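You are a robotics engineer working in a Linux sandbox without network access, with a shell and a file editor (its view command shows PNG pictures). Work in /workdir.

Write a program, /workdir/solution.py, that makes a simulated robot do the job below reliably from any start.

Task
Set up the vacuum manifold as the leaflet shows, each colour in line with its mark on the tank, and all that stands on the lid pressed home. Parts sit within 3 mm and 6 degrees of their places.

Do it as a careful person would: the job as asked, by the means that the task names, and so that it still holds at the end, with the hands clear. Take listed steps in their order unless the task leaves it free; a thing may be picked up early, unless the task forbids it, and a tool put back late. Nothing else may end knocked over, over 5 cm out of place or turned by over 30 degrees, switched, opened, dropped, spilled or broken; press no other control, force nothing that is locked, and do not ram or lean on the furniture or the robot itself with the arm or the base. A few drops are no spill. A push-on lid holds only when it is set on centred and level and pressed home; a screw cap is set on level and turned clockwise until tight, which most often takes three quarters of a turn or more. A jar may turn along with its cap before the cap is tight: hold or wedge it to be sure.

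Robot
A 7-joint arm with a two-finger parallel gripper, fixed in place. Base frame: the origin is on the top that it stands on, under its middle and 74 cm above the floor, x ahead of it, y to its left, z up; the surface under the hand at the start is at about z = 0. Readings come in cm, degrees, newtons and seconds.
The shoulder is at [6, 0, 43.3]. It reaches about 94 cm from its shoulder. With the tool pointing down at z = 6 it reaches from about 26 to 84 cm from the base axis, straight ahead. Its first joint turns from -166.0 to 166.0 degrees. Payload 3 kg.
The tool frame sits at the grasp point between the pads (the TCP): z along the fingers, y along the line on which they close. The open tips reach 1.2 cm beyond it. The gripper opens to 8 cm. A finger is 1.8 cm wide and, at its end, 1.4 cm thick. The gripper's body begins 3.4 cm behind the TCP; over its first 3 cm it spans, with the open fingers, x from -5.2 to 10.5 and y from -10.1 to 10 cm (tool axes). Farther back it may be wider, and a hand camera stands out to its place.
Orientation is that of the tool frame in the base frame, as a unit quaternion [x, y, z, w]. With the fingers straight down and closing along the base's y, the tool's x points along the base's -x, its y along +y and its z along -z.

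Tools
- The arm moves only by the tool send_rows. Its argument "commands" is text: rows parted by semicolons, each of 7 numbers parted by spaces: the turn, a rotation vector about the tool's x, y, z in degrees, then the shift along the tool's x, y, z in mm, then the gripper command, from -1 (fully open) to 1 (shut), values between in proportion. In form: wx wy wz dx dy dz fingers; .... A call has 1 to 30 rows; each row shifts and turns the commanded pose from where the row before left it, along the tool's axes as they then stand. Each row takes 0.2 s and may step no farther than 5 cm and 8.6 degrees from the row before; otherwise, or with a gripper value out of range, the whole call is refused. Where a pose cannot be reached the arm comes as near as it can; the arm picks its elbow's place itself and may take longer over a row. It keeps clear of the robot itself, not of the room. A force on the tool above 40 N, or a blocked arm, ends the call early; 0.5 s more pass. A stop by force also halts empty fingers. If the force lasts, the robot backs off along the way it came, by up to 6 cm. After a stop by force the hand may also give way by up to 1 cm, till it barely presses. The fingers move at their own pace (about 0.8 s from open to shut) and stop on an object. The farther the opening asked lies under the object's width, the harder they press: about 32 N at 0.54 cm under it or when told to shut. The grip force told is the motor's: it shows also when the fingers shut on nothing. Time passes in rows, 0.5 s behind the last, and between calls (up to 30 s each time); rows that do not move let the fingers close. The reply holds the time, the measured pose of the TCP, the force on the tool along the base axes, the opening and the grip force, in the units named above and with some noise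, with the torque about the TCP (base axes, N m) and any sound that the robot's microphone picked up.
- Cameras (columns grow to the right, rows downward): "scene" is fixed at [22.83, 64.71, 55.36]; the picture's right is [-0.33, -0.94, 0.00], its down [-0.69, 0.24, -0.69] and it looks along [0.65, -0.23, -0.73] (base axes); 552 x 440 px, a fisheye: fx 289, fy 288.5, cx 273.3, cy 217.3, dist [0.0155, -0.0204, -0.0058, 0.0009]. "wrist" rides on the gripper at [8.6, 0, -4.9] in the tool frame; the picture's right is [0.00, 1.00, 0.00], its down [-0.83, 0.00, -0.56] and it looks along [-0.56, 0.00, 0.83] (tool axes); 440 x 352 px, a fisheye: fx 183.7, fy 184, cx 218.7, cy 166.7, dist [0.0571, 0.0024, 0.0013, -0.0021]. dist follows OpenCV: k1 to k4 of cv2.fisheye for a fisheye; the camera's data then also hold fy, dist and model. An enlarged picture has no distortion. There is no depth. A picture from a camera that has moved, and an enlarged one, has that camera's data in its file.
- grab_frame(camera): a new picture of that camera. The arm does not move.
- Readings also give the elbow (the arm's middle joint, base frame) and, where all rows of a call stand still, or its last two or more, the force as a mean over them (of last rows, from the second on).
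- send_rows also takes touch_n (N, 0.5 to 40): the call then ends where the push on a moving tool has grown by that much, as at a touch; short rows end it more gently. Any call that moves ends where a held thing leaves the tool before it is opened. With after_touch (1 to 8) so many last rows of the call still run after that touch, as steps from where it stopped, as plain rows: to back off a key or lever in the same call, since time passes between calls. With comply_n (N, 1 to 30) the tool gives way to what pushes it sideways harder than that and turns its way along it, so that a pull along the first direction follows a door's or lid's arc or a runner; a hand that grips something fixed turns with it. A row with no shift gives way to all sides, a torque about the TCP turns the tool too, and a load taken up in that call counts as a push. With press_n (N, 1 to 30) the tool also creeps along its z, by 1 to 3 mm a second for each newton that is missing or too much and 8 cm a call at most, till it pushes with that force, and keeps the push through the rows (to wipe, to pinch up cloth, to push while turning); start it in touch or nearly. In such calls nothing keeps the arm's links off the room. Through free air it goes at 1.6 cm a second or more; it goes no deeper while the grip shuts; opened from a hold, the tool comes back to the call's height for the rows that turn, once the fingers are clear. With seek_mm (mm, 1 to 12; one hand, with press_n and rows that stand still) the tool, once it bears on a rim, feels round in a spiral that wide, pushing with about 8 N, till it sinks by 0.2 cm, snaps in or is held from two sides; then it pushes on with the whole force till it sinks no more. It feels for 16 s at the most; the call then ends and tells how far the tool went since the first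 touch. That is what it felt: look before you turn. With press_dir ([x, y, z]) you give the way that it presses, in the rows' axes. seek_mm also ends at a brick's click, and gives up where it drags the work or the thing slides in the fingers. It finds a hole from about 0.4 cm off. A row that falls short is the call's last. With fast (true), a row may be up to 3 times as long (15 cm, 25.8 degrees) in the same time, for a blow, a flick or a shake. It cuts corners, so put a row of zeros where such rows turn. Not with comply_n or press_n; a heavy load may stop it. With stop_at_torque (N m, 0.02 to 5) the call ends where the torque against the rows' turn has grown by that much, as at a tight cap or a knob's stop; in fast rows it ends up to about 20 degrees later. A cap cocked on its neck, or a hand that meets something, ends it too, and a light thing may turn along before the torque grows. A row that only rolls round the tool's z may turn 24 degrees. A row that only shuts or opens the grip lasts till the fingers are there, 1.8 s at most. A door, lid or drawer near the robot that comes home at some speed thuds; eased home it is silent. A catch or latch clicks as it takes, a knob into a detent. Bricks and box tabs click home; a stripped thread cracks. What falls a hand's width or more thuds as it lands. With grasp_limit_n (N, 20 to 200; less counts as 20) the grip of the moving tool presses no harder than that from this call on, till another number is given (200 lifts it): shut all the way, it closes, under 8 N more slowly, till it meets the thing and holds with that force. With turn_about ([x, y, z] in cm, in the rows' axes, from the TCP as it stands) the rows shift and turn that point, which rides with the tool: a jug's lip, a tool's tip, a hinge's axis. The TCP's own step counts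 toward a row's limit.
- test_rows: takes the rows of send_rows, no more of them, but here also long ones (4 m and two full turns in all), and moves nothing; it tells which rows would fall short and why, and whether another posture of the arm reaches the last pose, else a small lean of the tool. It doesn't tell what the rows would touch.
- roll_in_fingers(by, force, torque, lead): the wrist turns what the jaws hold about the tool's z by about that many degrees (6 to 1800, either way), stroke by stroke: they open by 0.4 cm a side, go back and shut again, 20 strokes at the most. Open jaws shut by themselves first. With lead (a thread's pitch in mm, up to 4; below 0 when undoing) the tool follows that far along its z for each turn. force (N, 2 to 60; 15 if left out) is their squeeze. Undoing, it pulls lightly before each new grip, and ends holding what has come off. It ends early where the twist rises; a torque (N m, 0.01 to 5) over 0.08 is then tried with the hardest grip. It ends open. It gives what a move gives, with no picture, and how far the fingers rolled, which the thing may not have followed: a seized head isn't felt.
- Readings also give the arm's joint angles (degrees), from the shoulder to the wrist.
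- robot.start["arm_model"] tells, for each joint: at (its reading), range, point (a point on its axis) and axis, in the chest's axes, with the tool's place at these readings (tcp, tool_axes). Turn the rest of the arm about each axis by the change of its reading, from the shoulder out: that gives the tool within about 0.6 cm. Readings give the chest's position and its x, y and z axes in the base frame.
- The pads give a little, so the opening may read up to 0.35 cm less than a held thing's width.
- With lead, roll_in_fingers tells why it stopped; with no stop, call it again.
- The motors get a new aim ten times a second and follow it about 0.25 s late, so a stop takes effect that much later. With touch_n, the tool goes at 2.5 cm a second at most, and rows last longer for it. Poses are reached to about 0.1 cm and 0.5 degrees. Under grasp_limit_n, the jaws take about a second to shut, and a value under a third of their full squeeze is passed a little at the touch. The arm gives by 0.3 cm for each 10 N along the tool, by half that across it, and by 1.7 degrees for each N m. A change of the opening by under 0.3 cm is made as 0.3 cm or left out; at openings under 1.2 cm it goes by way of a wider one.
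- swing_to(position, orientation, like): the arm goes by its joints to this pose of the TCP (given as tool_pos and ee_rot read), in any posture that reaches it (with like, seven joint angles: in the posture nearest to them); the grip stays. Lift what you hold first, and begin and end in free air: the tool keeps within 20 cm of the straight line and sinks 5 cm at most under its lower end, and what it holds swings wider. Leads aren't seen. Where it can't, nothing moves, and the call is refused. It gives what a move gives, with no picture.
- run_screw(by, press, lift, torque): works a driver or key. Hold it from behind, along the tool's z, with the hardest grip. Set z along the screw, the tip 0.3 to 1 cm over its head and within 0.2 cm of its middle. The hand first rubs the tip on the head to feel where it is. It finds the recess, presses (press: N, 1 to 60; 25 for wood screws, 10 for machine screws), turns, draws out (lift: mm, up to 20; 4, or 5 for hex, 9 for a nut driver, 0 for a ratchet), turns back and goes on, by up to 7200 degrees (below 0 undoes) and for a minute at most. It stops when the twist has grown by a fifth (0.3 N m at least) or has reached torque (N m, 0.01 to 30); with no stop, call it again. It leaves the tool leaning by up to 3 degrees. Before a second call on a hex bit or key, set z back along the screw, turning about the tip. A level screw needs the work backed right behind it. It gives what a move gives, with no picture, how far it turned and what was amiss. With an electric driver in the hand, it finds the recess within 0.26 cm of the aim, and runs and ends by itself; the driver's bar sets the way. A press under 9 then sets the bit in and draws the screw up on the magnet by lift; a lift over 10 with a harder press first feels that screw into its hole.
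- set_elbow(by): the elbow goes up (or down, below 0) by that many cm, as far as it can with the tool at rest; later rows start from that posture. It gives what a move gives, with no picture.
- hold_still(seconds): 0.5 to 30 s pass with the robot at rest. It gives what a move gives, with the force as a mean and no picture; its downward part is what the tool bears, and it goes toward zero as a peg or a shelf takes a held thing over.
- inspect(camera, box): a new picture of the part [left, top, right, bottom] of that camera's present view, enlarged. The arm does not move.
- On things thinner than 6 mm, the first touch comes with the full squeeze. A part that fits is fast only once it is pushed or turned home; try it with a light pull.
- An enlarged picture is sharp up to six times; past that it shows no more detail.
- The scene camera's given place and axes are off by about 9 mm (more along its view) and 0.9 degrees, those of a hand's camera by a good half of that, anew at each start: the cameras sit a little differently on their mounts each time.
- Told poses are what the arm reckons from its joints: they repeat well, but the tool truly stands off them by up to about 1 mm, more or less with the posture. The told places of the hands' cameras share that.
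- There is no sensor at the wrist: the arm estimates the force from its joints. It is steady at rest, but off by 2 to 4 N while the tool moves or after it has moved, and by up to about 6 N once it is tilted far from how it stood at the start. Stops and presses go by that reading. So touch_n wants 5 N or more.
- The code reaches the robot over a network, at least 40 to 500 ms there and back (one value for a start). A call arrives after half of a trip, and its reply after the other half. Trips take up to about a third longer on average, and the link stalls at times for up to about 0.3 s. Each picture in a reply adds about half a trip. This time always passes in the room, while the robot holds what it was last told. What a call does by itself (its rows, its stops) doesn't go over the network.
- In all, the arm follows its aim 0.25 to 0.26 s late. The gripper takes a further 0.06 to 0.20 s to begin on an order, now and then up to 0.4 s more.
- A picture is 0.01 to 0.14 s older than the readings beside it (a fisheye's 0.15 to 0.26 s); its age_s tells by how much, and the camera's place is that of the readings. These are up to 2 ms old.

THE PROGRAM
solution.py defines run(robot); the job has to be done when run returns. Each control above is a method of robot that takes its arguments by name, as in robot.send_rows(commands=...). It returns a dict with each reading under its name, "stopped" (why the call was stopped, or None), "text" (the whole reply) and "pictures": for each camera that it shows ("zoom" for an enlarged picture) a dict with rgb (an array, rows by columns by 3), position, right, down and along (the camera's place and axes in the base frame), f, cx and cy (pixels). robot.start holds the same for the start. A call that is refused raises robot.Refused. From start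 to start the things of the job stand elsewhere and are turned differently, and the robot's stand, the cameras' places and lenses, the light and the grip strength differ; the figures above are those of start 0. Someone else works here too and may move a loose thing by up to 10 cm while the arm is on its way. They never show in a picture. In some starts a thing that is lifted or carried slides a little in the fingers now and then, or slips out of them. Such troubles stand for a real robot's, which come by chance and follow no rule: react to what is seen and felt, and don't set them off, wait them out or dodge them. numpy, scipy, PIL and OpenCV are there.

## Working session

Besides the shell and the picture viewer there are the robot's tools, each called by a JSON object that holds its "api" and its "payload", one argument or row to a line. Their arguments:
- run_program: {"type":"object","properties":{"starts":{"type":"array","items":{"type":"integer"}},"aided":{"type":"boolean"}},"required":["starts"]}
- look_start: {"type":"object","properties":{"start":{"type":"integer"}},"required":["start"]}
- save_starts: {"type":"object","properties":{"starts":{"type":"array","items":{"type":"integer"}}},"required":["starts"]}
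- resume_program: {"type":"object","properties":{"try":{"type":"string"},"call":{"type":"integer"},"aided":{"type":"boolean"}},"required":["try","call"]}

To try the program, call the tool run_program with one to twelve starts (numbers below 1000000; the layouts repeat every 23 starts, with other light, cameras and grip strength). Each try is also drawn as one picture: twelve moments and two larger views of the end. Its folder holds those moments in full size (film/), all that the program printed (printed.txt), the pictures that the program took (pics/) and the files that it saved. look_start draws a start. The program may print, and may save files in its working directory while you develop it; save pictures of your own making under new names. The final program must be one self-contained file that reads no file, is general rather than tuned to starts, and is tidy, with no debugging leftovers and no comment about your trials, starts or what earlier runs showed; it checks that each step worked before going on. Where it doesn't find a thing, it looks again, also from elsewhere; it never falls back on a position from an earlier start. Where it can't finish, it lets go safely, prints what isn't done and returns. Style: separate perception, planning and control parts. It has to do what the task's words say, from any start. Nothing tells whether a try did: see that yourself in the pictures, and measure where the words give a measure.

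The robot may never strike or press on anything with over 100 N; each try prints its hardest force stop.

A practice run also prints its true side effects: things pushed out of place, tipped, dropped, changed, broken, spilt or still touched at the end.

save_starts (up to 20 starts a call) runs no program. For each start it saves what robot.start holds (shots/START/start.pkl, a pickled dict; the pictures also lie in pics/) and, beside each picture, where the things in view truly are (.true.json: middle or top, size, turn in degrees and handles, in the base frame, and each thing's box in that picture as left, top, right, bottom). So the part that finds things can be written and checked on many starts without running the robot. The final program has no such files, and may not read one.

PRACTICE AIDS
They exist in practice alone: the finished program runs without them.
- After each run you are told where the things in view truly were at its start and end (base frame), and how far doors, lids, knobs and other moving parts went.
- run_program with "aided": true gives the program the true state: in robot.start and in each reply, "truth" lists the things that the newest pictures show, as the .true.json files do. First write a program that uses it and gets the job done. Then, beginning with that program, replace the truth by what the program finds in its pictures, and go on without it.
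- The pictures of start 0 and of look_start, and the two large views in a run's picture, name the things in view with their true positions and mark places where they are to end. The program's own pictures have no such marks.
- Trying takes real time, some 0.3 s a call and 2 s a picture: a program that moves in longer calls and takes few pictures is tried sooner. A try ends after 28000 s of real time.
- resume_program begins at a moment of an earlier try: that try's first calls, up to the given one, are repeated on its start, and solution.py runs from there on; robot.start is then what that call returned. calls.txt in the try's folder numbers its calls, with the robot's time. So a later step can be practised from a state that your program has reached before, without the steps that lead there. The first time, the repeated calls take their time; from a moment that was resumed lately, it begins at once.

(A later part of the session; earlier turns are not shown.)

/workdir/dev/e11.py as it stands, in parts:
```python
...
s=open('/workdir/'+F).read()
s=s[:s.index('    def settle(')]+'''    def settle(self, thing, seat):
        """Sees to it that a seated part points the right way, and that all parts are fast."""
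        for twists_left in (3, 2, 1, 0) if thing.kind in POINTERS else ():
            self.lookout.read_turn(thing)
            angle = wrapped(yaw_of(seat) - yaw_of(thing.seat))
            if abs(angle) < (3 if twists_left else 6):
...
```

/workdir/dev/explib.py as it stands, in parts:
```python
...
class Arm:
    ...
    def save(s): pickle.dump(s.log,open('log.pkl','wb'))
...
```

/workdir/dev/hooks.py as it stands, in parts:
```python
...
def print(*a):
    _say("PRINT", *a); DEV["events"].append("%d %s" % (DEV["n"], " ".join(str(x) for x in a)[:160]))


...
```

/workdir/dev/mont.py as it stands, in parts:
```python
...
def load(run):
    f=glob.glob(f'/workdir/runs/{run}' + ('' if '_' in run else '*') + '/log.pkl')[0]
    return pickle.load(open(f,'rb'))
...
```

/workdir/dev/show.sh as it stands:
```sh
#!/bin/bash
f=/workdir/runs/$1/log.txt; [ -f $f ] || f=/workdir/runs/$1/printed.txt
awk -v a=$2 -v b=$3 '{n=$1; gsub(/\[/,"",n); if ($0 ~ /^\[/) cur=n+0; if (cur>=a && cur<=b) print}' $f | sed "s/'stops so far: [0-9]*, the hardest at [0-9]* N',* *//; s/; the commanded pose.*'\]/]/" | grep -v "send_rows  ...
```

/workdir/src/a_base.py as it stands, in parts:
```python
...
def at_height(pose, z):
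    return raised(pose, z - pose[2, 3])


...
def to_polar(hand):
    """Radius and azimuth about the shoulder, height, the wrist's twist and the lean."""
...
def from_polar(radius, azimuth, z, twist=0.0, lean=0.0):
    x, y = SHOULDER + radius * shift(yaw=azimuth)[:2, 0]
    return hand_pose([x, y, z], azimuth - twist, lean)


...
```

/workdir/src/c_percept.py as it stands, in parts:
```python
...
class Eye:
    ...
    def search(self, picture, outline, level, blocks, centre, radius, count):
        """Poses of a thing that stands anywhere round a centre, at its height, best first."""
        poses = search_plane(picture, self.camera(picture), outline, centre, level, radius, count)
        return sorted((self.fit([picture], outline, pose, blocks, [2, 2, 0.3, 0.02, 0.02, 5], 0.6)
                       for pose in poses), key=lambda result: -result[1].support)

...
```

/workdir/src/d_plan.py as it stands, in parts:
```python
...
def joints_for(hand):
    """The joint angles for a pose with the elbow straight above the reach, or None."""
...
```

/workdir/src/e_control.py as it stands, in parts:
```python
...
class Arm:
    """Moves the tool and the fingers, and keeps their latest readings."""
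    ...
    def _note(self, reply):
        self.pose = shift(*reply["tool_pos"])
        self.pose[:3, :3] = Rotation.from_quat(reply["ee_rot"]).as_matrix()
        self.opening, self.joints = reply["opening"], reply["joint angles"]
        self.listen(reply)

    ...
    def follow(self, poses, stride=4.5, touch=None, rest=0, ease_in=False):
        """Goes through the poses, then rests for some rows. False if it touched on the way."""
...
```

```bash
cd /workdir; cat > dev/t_see.py <<'EOF'
import glob,re,collections,sys,numpy as np
np.set_printoptions(precision=2,suppress=True,linewidth=200)
S=collections.defaultdict(list)
num=lambda s:np.array(s.split(),float)
for f in sorted(glob.glob('/workdir/runs/%s/log.txt'%sys.argv[1])):
    L=open(f).read().split('\n'); ref=None
    for i,l in enumerate(L):
        m=re.search(r'SEE (\w+) (.*?) step \[(.*?)\] foot \[(.*?)\]',l)
        if not m: continue
        kind=m[2].split()[-1]; sup=float(re.search(r'sup (\S+)',L[i-1])[1])
        if m[1]=='note_grip': ref=(sup,num(m[3]),num(m[4])); n=0; S[kind+' ref'].append([sup,*num(m[3])[[0,2,4]],num(m[4])[0]]); continue
        if kind in('lid','carrier') or ref is None: continue
        n+=1
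        t=re.search(r'TRUE held .*?\[(.*?)\] yaw \S+ tilt (\d+)',L[i+1])
        if n>2: continue
        st,ft=num(m[3]),num(m[4]); tr=num(t[1]) if t else np.zeros(3)
        if n==1 and (tr[2]>0.2 or st[2]>0.12): print(f.split('/')[-2],l.split()[0],m[2],'sup %.2f %.2f'%(ref[0],sup),'ref',ref[1][[0,2,4]],'step',st[[0,2,4]],'true',tr,t and t[2])
        elif n==1: S[kind].append([sup,*st[[0,2,4]],ft[0]])
print('sup dx dz tilt footx')
for k,v in sorted(S.items()):
    v=np.array(v); print('%-14s'%k,len(v),'mean',v.mean(0),'std',v.std(0),'min',v.min(0),'max',v.max(0))
EOF
python3 dev/t_see.py "024_*"; dev/show.sh 024_start45 118 135 230
```

```text
024_start32 [175 stopper sup 0.00 0.45 ref [-0.   -0.14  0.  ] step [-0.01  0.18  1.15] true [ 0.02 -0.09  0.  ] 0
024_start34 [48 red vial sup 0.74 0.67 ref [ 0.01 -0.07 -0.6 ] step [-0.02  0.16  0.49] true [-0.02 -0.06  0.23] 0
024_start39 [68 yellow vial sup 0.73 0.68 ref [ 0.02 -0.04 -0.99] step [ 0.01  0.17 -0.04] true [0.07 0.04 0.25] 1
024_start39 [87 green vial sup 0.63 0.62 ref [ 0.02 -0.02 -0.97] step [ 0.01  0.18 -0.16] true [0.04 0.06 0.28] 0
024_start39 [180 stopper sup 0.00 0.56 ref [ 0.   -0.14  0.  ] step [-0.01  0.18  1.22] true [ 0.11  0.06 -0.01] 0
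024_start41 [460 green cartridge sup 0.56 0.70 ref [-0.05  0.04  0.13] step [0.02 0.21 0.31] true [ 0.04 -0.    0.25] 1
024_start43 [175 stopper sup 0.00 0.52 ref [-0.   -0.14  0.  ] step [-0.01  0.16  1.26] true [ 0.04 -0.02 -0.01] 0
024_start43 [195 stopper sup 0.26 0.58 ref [-0.   -0.07  0.  ] step [-0.01  0.13  1.34] true [0. 0. 0.] None
024_start46 [175 stopper sup 0.00 0.52 ref [-0.   -0.14 -0.  ] step [0.01 0.14 1.49] true [ 0.01  0.03 -0.05] 0
024_start47 [182 stopper sup 0.00 0.55 ref [-0.   -0.14  0.  ] step [0.   0.24 0.85] true [0.   0.   0.04] 0
sup dx dz tilt footx
cartridge      29 mean [ 0.68 -0.01  0.    0.06 -0.  ] std [0.05 0.03 0.03 0.17 0.04] min [ 0.53 -0.05 -0.07 -0.24 -0.07] max [0.83 0.07 0.07 0.64 0.14]
cartridge ref  30 mean [ 0.61 -0.02  0.    0.2  -0.  ] std [0.08 0.02 0.02 0.16 0.02] min [ 0.36 -0.06 -0.03 -0.2  -0.04] max [0.73 0.01 0.04 0.73 0.07]
gauge          10 mean [ 0.6   0.01 -0.01  0.77  0.06] std [0.05 0.02 0.03 1.01 0.06] min [ 0.52 -0.01 -0.05 -1.35 -0.07] max [0.71 0.05 0.04 2.19 0.15]
gauge ref      11 mean [ 0.56  0.02  0.01 -0.34  0.  ] std [0.09 0.02 0.02 0.63 0.04] min [ 0.37 -0.01 -0.02 -0.96 -0.05] max [0.67 0.07 0.05 0.99 0.09]
stopper        14 mean [0.57 0.   0.03 1.08 0.04] std [0.05 0.01 0.07 0.77 0.04] min [ 0.43 -0.02 -0.18 -1.26 -0.05] max [0.65 0.02 0.09 2.17 0.1 ]
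stopper ref    20 mean [ 0.17 -0.   -0.05 -0.15 -0.01] std [0.17 0.01 0.08 0.56 0.03] min [ 0.   -0.03 -0.14 -2.54 -0.13] max [ 0.62  0.02  0.14 -0.    0.01]
tap            40 mean [ 0.57  0.   -0.01 -0.16 -0.01] std [0.07 0.02 0.03 0.68 0.04] min [ 0.39 -0.04 -0.06 -1.11 -0.09] max [0.68 0.05 0.06 3.58 0.18]
tap ref        40 mean [ 0.55  0.04 -0.09 -0.08  0.04] std [0.08 0.02 0.03 0.54 0.03] min [ 0.39  0.   -0.18 -0.84 -0.03] max [ 0.7   0.09 -0.01  1.8   0.15]
vial           41 mean [ 0.65 -0.   -0.   -0.03 -0.  ] std [0.1  0.02 0.02 0.16 0.02] min [ 0.41 -0.05 -0.06 -0.62 -0.07] max [0.84 0.03 0.04 0.27 0.05]
vial ref       44 mean [ 0.66  0.02 -0.03 -0.75 -0.06] std [0.1  0.02 0.03 0.27 0.02] min [ 0.39 -0.06 -0.1  -1.14 -0.11] max [0.82 0.05 0.05 0.64 0.02]
[119 188]       ~  ['stopped in row 8: TOUCH'] [34.9, -31.87, 7.55] F [1.7, 0.0, 0.6] op 1.46
[119 188]    LOWERED vial True [ 0.02 -0.1   0.03] [1.7, 0.0, 0.6]
[122 192]    fit stands_right blue vial sup 0.71 n 52 [ 0.04  0.12  0.14 -0.11  0.49 -0.  ]
[122 192]    TRUE seated blue vial [-0.   -0.07  0.  ] yaw 0.3 tilt 0/0.0
[122 192] GRASP lid [  22.26  -66.77    3.38 -204.76    8.  ] ways 17 23
[126 204]    fit locate lid sup 0.74 n 184 [ 0.04  0.01 -0.06 -0.    0.   -0.01]
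[129 210]       ~  ['stopped in row 2: the force on the tool passed its limit at 40 N (the readings are from after the stop)'] [14.74, -20.42, 3.35] F [0.3, -1.1, 0.3] op 2.47
[129 210] EVENT stopped in row 2: the force on the tool passed its limit at 40 N (the  [-36.1, 46.4, -33.4, 163.0, -53.4, -26.4, -151.3]
[129 210] PRINT Trying again, because the arm was stopped in row 2: the force on the tool passed its limit at 40 N (the readings are from after the stop).
```

```bash
cd /workdir; dev/show.sh 024_start45 129 150 200; sed -n '122,140p' runs/024_start45/calls.txt; ls runs/024_start45/film; grep -h "GRASP lid" runs/0{15,16,17,18,24}*/log.txt | cut -c1-100 | awk '{$1="";$2="";print}' | sort -u -k4,4n | head -50
```

```text
[129 210]       ~  ['stopped in row 2: the force on the tool passed its limit at 40 N (the readings are from after the stop)'] [14.74, -20.42, 3.35] F [0.3, -1.1, 0.3] op 2.47
[129 210] EVENT stopped in row 2: the force on the tool passed its limit at 40 N (the  [-36.1, 46.4, -33.4, 163.0, -53.4, -26.4, -151.3]
[129 210] PRINT Trying again, because the arm was stopped in row 2: the force on the tool passed its limit at 40 N (the readings are from after the stop).
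[136 241] GRASP lid [  22.23  -66.83    3.32 -204.81    8.  ] ways 17 23
[138 247] SWING [-81.7, -24.4, 18.7, 168.8, 6.9, 41.6, -208.9] [-64.0, -23.9, -2.3, 169.3, -5.8, 41.4, -199.9] [0.06 0.03 0.02] None
[140 250]    fit locate lid sup 0.73 n 187 [ 0.05  0.13 -0.06 -0.    0.    0.43]
[146 266]    fit locate tank sup 0.75 n 119 [ 0.    0.02 -0.    0.    0.    0.5 ]
[147 266]    fit see_held lid sup 0.56 n 103 [-0.01  0.01 -0.13 -0.05  0.22  0.02]
[147 266]    SEE locate_held lid step [ 0.02  0.01  0.08 -0.05  0.22  0.02] foot [0.03 0.01 0.07]
[147 266]    TRUE held lid [ 0.04  0.01 -0.1 ] yaw 0.4 tilt 0/0.2
[147 266]    TRUE held-after lid [ 0.02  0.01 -0.17] yaw 0.4 tilt 0/0.3
[149 274]    fit locate tank sup 0.85 n 246 [ 0.   -0.02  0.    0.   -0.   -0.  ]
122 191.8 s inspect
123 194.0 s send_rows
124 200.6 s send_rows
125 203.6 s send_rows
126 203.7 s inspect
127 207.5 s send_rows
128 208.5 s send_rows
129 209.7 s send_rows
130 214.2 s send_rows
131 215.8 s send_rows
132 222.5 s send_rows
133 229.1 s send_rows
134 235.7 s send_rows
135 240.4 s send_rows
136 241.4 s send_rows
137 245.1 s send_rows
138 246.6 s swing_to
139 250.0 s send_rows
140 250.1 s inspect
00_0s.png
01_40s.png
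02_76s.png
03_118s.png
04_166s.png
05_241s.png
06_306s.png
07_424s.png
08_587s.png
09_722s.png
10_846s.png
11_979s.png
  GRASP lid [ 19.06 -31.19 3.46 -1.5 -16. ] ways 17 20
  GRASP lid [ 19.08 -30.92 3.46 -0.92 -16. ] ways 17 22
  GRASP lid [ 20.28 -36.12 3.32 -202.79 12. ] ways 19 19
  GRASP lid [ 20.39 -35.66 3.33 -202.6 12. ] ways 18 20
  GRASP lid [ 20.4 -32.51 3.5 -45.86 -20. ] ways 16 21
  GRASP lid [ 20.46 -35.95 3.33 -203.1 12. ] ways 20 19
  GRASP lid [ 20.55 -36.22 3.35 -203.09 12. ] ways 18 21
  GRASP lid [ 20.66 -56.84 3.5 -23.07 -20. ] ways 16 21
  GRASP lid [ 20.72 -36.29 3.35 -202.77 12. ] ways 17 21
  GRASP lid [ 20.74 -36.14 3.32 -202.93 12. ] ways 17 20
  GRASP lid [ 20.85 -57.17 3.5 -23.62 -20. ] ways 15 21
  GRASP lid [ 20.86 -36.39 3.31 -202.96 12. ] ways 17 20
  GRASP lid [ 20.93 -36.48 3.42 -203.13 12. ] ways 17 20
  GRASP lid [ 20.96 -36.46 3.42 -203.15 12. ] ways 17 20
  GRASP lid [ 21.1 -36.04 3.42 -206.63 12. ] ways 17 20
  GRASP lid [ 21.15 -35.93 3.42 -206.58 12. ] ways 17 20
  GRASP lid [ 21.69 20.25 3.46 -43.99 -16. ] ways 16 16
  GRASP lid [ 21.87 20.21 3.46 -44.34 -16. ] ways 17 17
  GRASP lid [ 22.23 -66.83 3.32 -204.81 8. ] ways 17 23
  GRASP lid [ 22.26 -66.77 3.38 -204.76 8. ] ways 17 23
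  GRASP lid [ 22.28 -66.68 3.38 -204.72 8. ] ways 17 18
  GRASP lid [ 22.87 6.33 3.38 -210.11 8. ] ways 19 18
  GRASP lid [ 22.94 -53.68 3.38 131.23 8. ] ways 20 22
  GRASP lid [ 23.18 -40.21 3.42 6.56 -12. ] ways 17 19
  GRASP lid [ 23.19 -40.03 3.42 6.97 -12. ] ways 16 19
  GRASP lid [ 23.2 -40.19 3.42 6.58 -12. ] ways 16 19
  GRASP lid [ 23.26 -53.8 3.38 130.84 8. ] ways 20 20
  GRASP lid [ 23.38 7.85 3.42 -35.13 -12. ] ways 17 16
  GRASP lid [ 23.47 7.77 3.42 -35.19 -12. ] ways 17 16
  GRASP lid [ 23.88 -62.48 3.42 -30.22 -12. ] ways 15 19
  GRASP lid [ 23.94 -62.48 3.42 -30.28 -12. ] ways 15 19
  GRASP lid [ 24.11 1.45 3.36 -41.3 -12. ] ways 16 16
  GRASP lid [ 24.18 -83.63 3.42 -42.69 -12. ] ways 16 17
  GRASP lid [ 24.19 -50.74 3.38 127.4 8. ] ways 19 19
  GRASP lid [ 24.23 -50.89 3.38 127.13 8. ] ways 20 20
  GRASP lid [ 24.35 1.01 3.42 -41.73 -12. ] ways 15 15
  GRASP lid [ 24.39 1.66 3.42 -35.96 -12. ] ways 15 15
  GRASP lid [ 24.57 1.42 3.42 -36.35 -12. ] ways 15 16
  GRASP lid [ 24.78 -45.34 3.42 -39.86 -12. ] ways 16 15
  GRASP lid [ 25.01 -45.77 3.42 -40.8 -12. ] ways 15 16
  GRASP lid [ 25.41 -89.21 3.42 -43.28 -12. ] ways 15 16
  GRASP lid [ 25.67 56.33 3.46 -10.52 -16. ] ways 13 13
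  GRASP lid [ 25.69 56.36 3.46 -10.47 -16. ] ways 13 13
  GRASP lid [ 26.12 -53.89 3.42 -49.61 -12. ] ways 15 14
  GRASP lid [ 26.32 -54.87 3.38 -25.67 -8. ] ways 15 17
  GRASP lid [ 26.33 -55. 3.38 -25.88 -8. ] ways 15 17
  GRASP lid [ 27.5 -95.38 3.38 -31.79 -8. ] ways 14 14
  GRASP lid [ 29.37 -93.53 3.3 -68.82 -0. ] ways 15 15
  GRASP lid [ 29.39 -56.15 3.3 -56.85 -0. ] ways 15 15
  GRASP lid [ 29.4 -56.23 3.3 -56.88 -0. ] ways 14 15
```

```bash
cd /workdir; head -12 runs/016_start15/log.txt | cut -c1-220; head -8 runs/016_start15/calls.txt; python3 - <<'EOF'
import pickle,glob,numpy as np
for f in sorted(glob.glob('/workdir/shots/*/start.pkl'),key=lambda f:int(f.split('/')[-2])):
    s=pickle.load(open(f,'rb')); n=int(f.split('/')[-2]); j=s['joint angles']; p=s['tool_pos']
    if abs(j[2])>12 and (n<23 or n%23==15): print(n,n%23,np.round(j),np.round(p),np.round(np.degrees(np.arctan2(p[1],p[0]-6))),s['elbow'])
EOF
```

```text
[4 5]    fit candidates tank sup 0.90 n 136 [-0.01 -0.24  0.58  0.    0.    0.12]
[10 20] calibrate True [ 0.05 -0.15  1.05  0.34  0.43  0.53] [19.17 53.54 -0.  ] -96.74757152338309
[13 25]    fit candidates lid sup 0.81 n 199 [-0.15 -0.03 -0.03  0.   -0.    0.15]
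[16 29]    fit candidates carrier sup 0.92 n 179 [-0.17 -0.05  0.06  0.   -0.   -0.  ]
[19 34]    fit candidates tray sup 0.78 n 40 [ 0.22 -0.01  0.    0.   -0.   -0.12]
[19 34]    fit read_tray  sup 0.28 n 159 [-0.21 -0.03  0.02 -0.   -0.   -0.25]
[19 34]    fit read_tray  sup 0.88 n 418 [ 0.    0.    0.04 -0.    0.    0.  ]
[20 34]    fit candidates tray sup 0.77 n 54 [-0.15 -0.03  0.08 -0.   -0.    0.01]
[20 34]    fit read_tray  sup 0.91 n 489 [ 0.01  0.    0.03  0.   -0.    0.03]
[20 34] GRASP carrier [ 82.09  81.17   6.28 -33.32  16.  ] ways 12 11
[22 41]    fit locate carrier sup 0.89 n 176 [ 0.02 -0.14  0.03 -0.   -0.    0.01]
[25 49] PRINT Trying again: the fingers did not get hold of the carrier.
1 1.1 s send_rows
2 5.2 s send_rows
3 5.6 s grab_frame
4 6.8 s inspect
5 9.9 s send_rows
6 10.3 s inspect
7 14.2 s send_rows
8 14.7 s inspect
3 3 [ 12. -17. -36. 146. -14.  49. -14.] [ 45. -18.  35.] -24.0 [3.99, -5.41, 75.51]
6 6 [ 11.  -8. -17. 150.  -4.  38.  -3.] [48. -4. 30.] -6.0 [9.49, -1.8, 75.69]
18 18 [ 30.  -9. -40. 151. -10.  36.  -2.] [48. -6. 29.] -9.0 [9.69, -4.01, 75.5]
38 15 [  8. -52. 106. 114.  58.  63.  88.] [-27.  49.  27.] 124.0 [-21.18, 3.9, 61.0]
84 15 [ 53. -22.  47. 145.  21.  53.  85.] [-2. 42. 37.] 101.0 [-2.99, -1.8, 74.7]
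107 15 [ 14. -50. 104. 113.  54.  66.  94.] [-30.  47.  30.] 128.0 [-20.51, 1.81, 62.31]
222 15 [ 12. -50. 104. 113.  56.  65.  92.] [-29.  48.  29.] 126.0 [-20.7, 2.61, 61.91]
```

View /workdir/runs/024_start38/film.png

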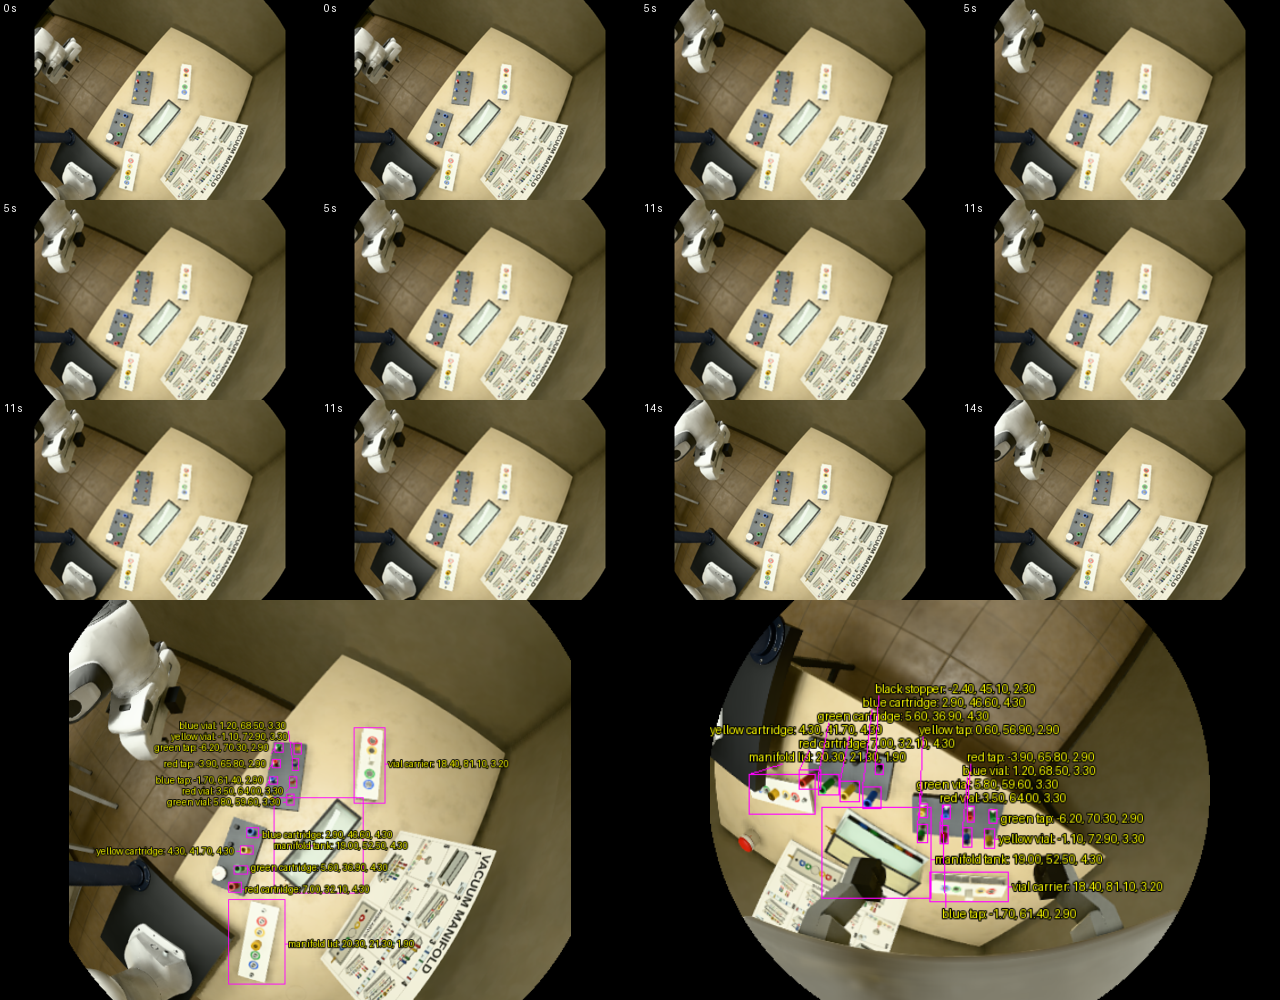

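```bash
cd /workdir; cat src/a_base.py src/b_models.py src/c_percept.py src/d_plan.py src/e_control.py > solution.py; cat >> solution.py <<'EOF'

def run(robot):
    np.set_printoptions(precision=1, suppress=True, linewidth=200)
    arm = Arm(robot)
    print(arm.joints, to_polar(arm.pose))
    def sw(pose, like=True):
        j = joints_for(pose)
        kw = dict(like=j.tolist()) if like and j is not None else {}
        try:
            r = robot.swing_to(position=pose[:3, 3].tolist(), orientation=Rotation.from_matrix(pose[:3, :3]).as_quat().tolist(), **kw)
        except robot.Refused as e:
            print("  refused", to_polar(pose), like, str(e)[:230]); return False
        arm._note(r); arm.aim = arm.pose
        print("  ok", to_polar(pose), like, arm.joints, r["elbow"], r["time_s"], r["stopped"]); return True
    arm.follow([at_height(arm.aim, 40)])
    print(arm.joints)
    for pose in [from_polar(52, 70, 40, 0, -20), from_polar(52, 70, 60, 0, 0), from_polar(40, 70, 70, 0, 0), from_polar(45, 100, 70, 0, 0), from_polar(45, 125, 70, 0, 0), from_polar(40, 125, 80, 0, 40)]:
        for like in (True, False):
            if sw(pose, like): break
        if abs(arm.joints[2]) < 30: break
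    sw(from_polar(52, 70, 40, 0, -20))
EOF
```

```text
(no output)
```

{"api": "run_program", "payload": {
  "starts": [38,107],
  "aided": true
}}

```text
start 38: the program ran to its end; ended at 3 s after 14 calls; force stops 0; side effects: none; picture: runs/025_start38/film.png
truly, at the start (base frame, cm): manifold tank middle [19.0, 52.5, 4.3], turned -96.0 degrees; vial carrier middle [18.4, 81.1, 3.2], turned -65.0 degrees; manifold lid middle [20.3, 21.3, 1.9], turned -68.0 degrees; red vial middle [3.5, 64.0, 3.3], turned -63.0 degrees; yellow vial middle [-1.1, 72.9, 3.3], turned -63.0 degrees; green vial middle [5.8, 59.6, 3.3], turned -63.0 degrees; blue vial middle [1.2, 68.5, 3.3], turned -63.0 degrees; red tap middle [-3.9, 65.8, 2.9], turned -63.0 degrees; red cartridge middle [7.0, 32.1, 4.3], turned -74.0 degrees; yellow tap middle [0.6, 56.9, 2.9], turned -63.0 degrees; yellow cartridge middle [4.3, 41.7, 4.3], turned -74.0 degrees; green tap middle [-6.2, 70.3, 2.9], turned -63.0 degrees; green cartridge middle [5.6, 36.9, 4.3], turned -74.0 degrees; blue tap middle [-1.7, 61.4, 2.9], turned -63.0 degrees; blue cartridge middle [2.9, 46.6, 4.3], turned -74.0 degrees; black stopper middle [-2.4, 45.1, 2.3], turned -74.0 degrees
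truly, at the end (base frame, cm): manifold tank middle [19.0, 52.5, 4.3], turned -96.0 degrees; vial carrier middle [18.4, 81.1, 3.2], turned -65.0 degrees; manifold lid middle [20.3, 21.3, 1.9], turned -68.0 degrees; red vial middle [3.5, 64.0, 3.3], turned -63.0 degrees; yellow vial middle [-1.1, 72.9, 3.3], turned -63.0 degrees; green vial middle [5.8, 59.6, 3.3], turned -63.0 degrees; blue vial middle [1.2, 68.5, 3.3], turned -63.0 degrees; red tap middle [-3.9, 65.8, 2.9], turned -63.0 degrees; red cartridge middle [7.0, 32.1, 4.3], turned -74.0 degrees; yellow tap middle [0.6, 56.9, 2.9], turned -63.0 degrees; yellow cartridge middle [4.3, 41.7, 4.3], turned -74.0 degrees; green tap middle [-6.2, 70.3, 2.9], turned -63.0 degrees; green cartridge middle [5.6, 36.9, 4.3], turned -74.0 degrees; blue tap middle [-1.7, 61.4, 2.9], turned -63.0 degrees; blue cartridge middle [2.9, 46.6, 4.3], turned -74.0 degrees; vacuum gauge middle [1.3, 32.1, 2.6], turned -74.0 degrees
[8.5, -51.9, 106.5, 113.9, 57.9, 62.9, 88.2] [ 59.1 123.8  26.7 123.6   0. ]
[14.8, -48.5, 91.2, 108.3, 50.2, 77.0, 91.5]
  refused [ 52.  70.  40.   0. -20.] True it found no way there; nothing moved
  refused [ 52.  70.  40.   0. -20.] False it found no way there; nothing moved
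  refused [52. 70. 60.  0.  0.] True it found no way there; nothing moved
  refused [52. 70. 60.  0.  0.] False it found no way there; nothing moved
  refused [40. 70. 70.  0.  0.] True it found no way there; nothing moved
  refused [40. 70. 70.  0.  0.] False it found no way there; nothing moved
  refused [ 45. 100.  70.   0.   0.] True it found no way there; nothing moved
  refused [ 45. 100.  70.   0.   0.] False it found no way there; nothing moved
  refused [ 45. 125.  70.   0.   0.] True it found no way there; nothing moved
  refused [ 45. 125.  70.   0.   0.] False it found no way there; nothing moved
  refused [ 40. 125.  80.   0.  40.] True it found no way there; nothing moved
  refused [ 40. 125.  80.   0.  40.] False it found no way there; nothing moved
  refused [ 52.  70.  40.   0. -20.] True it found no way there; nothing moved

start 107: the program ran to its end; ended at 4 s after 14 calls; force stops 0; side effects: none; picture: runs/025_start107/film.png
truly, at the start (base frame, cm): manifold tank middle [19.0, 52.5, 4.3], turned -96.0 degrees; vial carrier middle [18.4, 81.1, 3.2], turned -65.0 degrees; manifold lid middle [20.3, 21.3, 1.9], turned -68.0 degrees; red vial middle [3.5, 64.0, 3.3], turned -63.0 degrees; yellow vial middle [-1.1, 72.9, 3.3], turned -63.0 degrees; green vial middle [5.8, 59.6, 3.3], turned -63.0 degrees; blue vial middle [1.2, 68.5, 3.3], turned -63.0 degrees; red tap middle [-3.9, 65.8, 2.9], turned -63.0 degrees; red cartridge middle [7.0, 32.1, 4.3], turned -74.0 degrees; yellow tap middle [0.6, 56.9, 2.9], turned -63.0 degrees; yellow cartridge middle [4.3, 41.7, 4.3], turned -74.0 degrees; green tap middle [-6.2, 70.3, 2.9], turned -63.0 degrees; green cartridge middle [5.6, 36.9, 4.3], turned -74.0 degrees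; blue tap middle [-1.7, 61.4, 2.9], turned -63.0 degrees; blue cartridge middle [2.9, 46.6, 4.3], turned -74.0 degrees; vacuum gauge middle [1.3, 32.1, 2.6], turned -74.0 degrees
truly, at the end (base frame, cm): manifold tank middle [19.0, 52.5, 4.3], turned -96.0 degrees; vial carrier middle [18.4, 81.1, 3.2], turned -65.0 degrees; manifold lid middle [20.3, 21.3, 1.9], turned -68.0 degrees; red vial middle [3.5, 64.0, 3.3], turned -63.0 degrees; yellow vial middle [-1.1, 72.9, 3.3], turned -63.0 degrees; green vial middle [5.8, 59.6, 3.3], turned -63.0 degrees; blue vial middle [1.2, 68.5, 3.3], turned -63.0 degrees; red tap middle [-3.9, 65.8, 2.9], turned -63.0 degrees; red cartridge middle [7.0, 32.1, 4.3], turned -74.0 degrees; yellow tap middle [0.6, 56.9, 2.9], turned -63.0 degrees; yellow cartridge middle [4.3, 41.7, 4.3], turned -74.0 degrees; green tap middle [-6.2, 70.3, 2.9], turned -63.0 degrees; green cartridge middle [5.6, 36.9, 4.3], turned -74.0 degrees; blue tap middle [-1.7, 61.4, 2.9], turned -63.0 degrees; blue cartridge middle [2.9, 46.6, 4.3], turned -74.0 degrees; vacuum gauge middle [1.3, 32.1, 2.6], turned -74.0 degrees
[13.6, -49.5, 103.7, 112.6, 54.4, 65.5, 94.0] [ 59.5 127.8  30.1 127.7  -0.1]
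[17.9, -44.5, 94.0, 107.9, 46.5, 74.5, 97.8]
  refused [ 52.  70.  40.   0. -20.] True it found no way there; nothing moved
  refused [ 52.  70.  40.   0. -20.] False it found no way there; nothing moved
  refused [52. 70. 60.  0.  0.] True it found no way there; nothing moved
  refused [52. 70. 60.  0.  0.] False it found no way there; nothing moved
  refused [40. 70. 70.  0.  0.] True it found no way there; nothing moved
  refused [40. 70. 70.  0.  0.] False it found no way there; nothing moved
  refused [ 45. 100.  70.   0.   0.] True it found no way there; nothing moved
  refused [ 45. 100.  70.   0.   0.] False it found no way there; nothing moved
  refused [ 45. 125.  70.   0.   0.] True it found no way there; nothing moved
  refused [ 45. 125.  70.   0.   0.] False it found no way there; nothing moved
  refused [ 40. 125.  80.   0.  40.] True it found no way there; nothing moved
  refused [ 40. 125.  80.   0.  40.] False it found no way there; nothing moved
  refused [ 52.  70.  40.   0. -20.] True it found no way there; nothing moved
```

```bash
cd /workdir; ls shots/38/pics; cat shots/38/pics/*scene.json; python3 - <<'EOF'
from PIL import Image
import glob
a=[Image.open(f).convert('RGB') for f in sorted(glob.glob('/workdir/shots/38/pics/*.png'))+['/workdir/start0/pics/000_scene.png']]
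a=[i.resize((int(i.width*700/i.height),700)) for i in a]
m=Image.new('RGB',(a[0].width+a[1].width,1400)); m.paste(a[0],(0,0)); m.paste(a[1],(a[0].width,0)); m.paste(a[2],(0,700)); m.save('/workdir/v/a.png')
EOF
```

```text
000_scene.json
000_scene.png
000_scene.true.json
000_wrist.json
000_wrist.png
000_wrist.true.json
{"position": [21.82, 50.28, 71.05], "right": [0.839, 0.5441, 0.0], "down": [0.5262, -0.8115, -0.2542], "along": [-0.1383, 0.2133, -0.9672], "f": 289.0, "cx": 273.3, "cy": 217.3, "fy": 288.5, "dist": [0.0155, -0.0204, -0.0058, 0.0009], "model": "fisheye", "age_s": 0.249}
```

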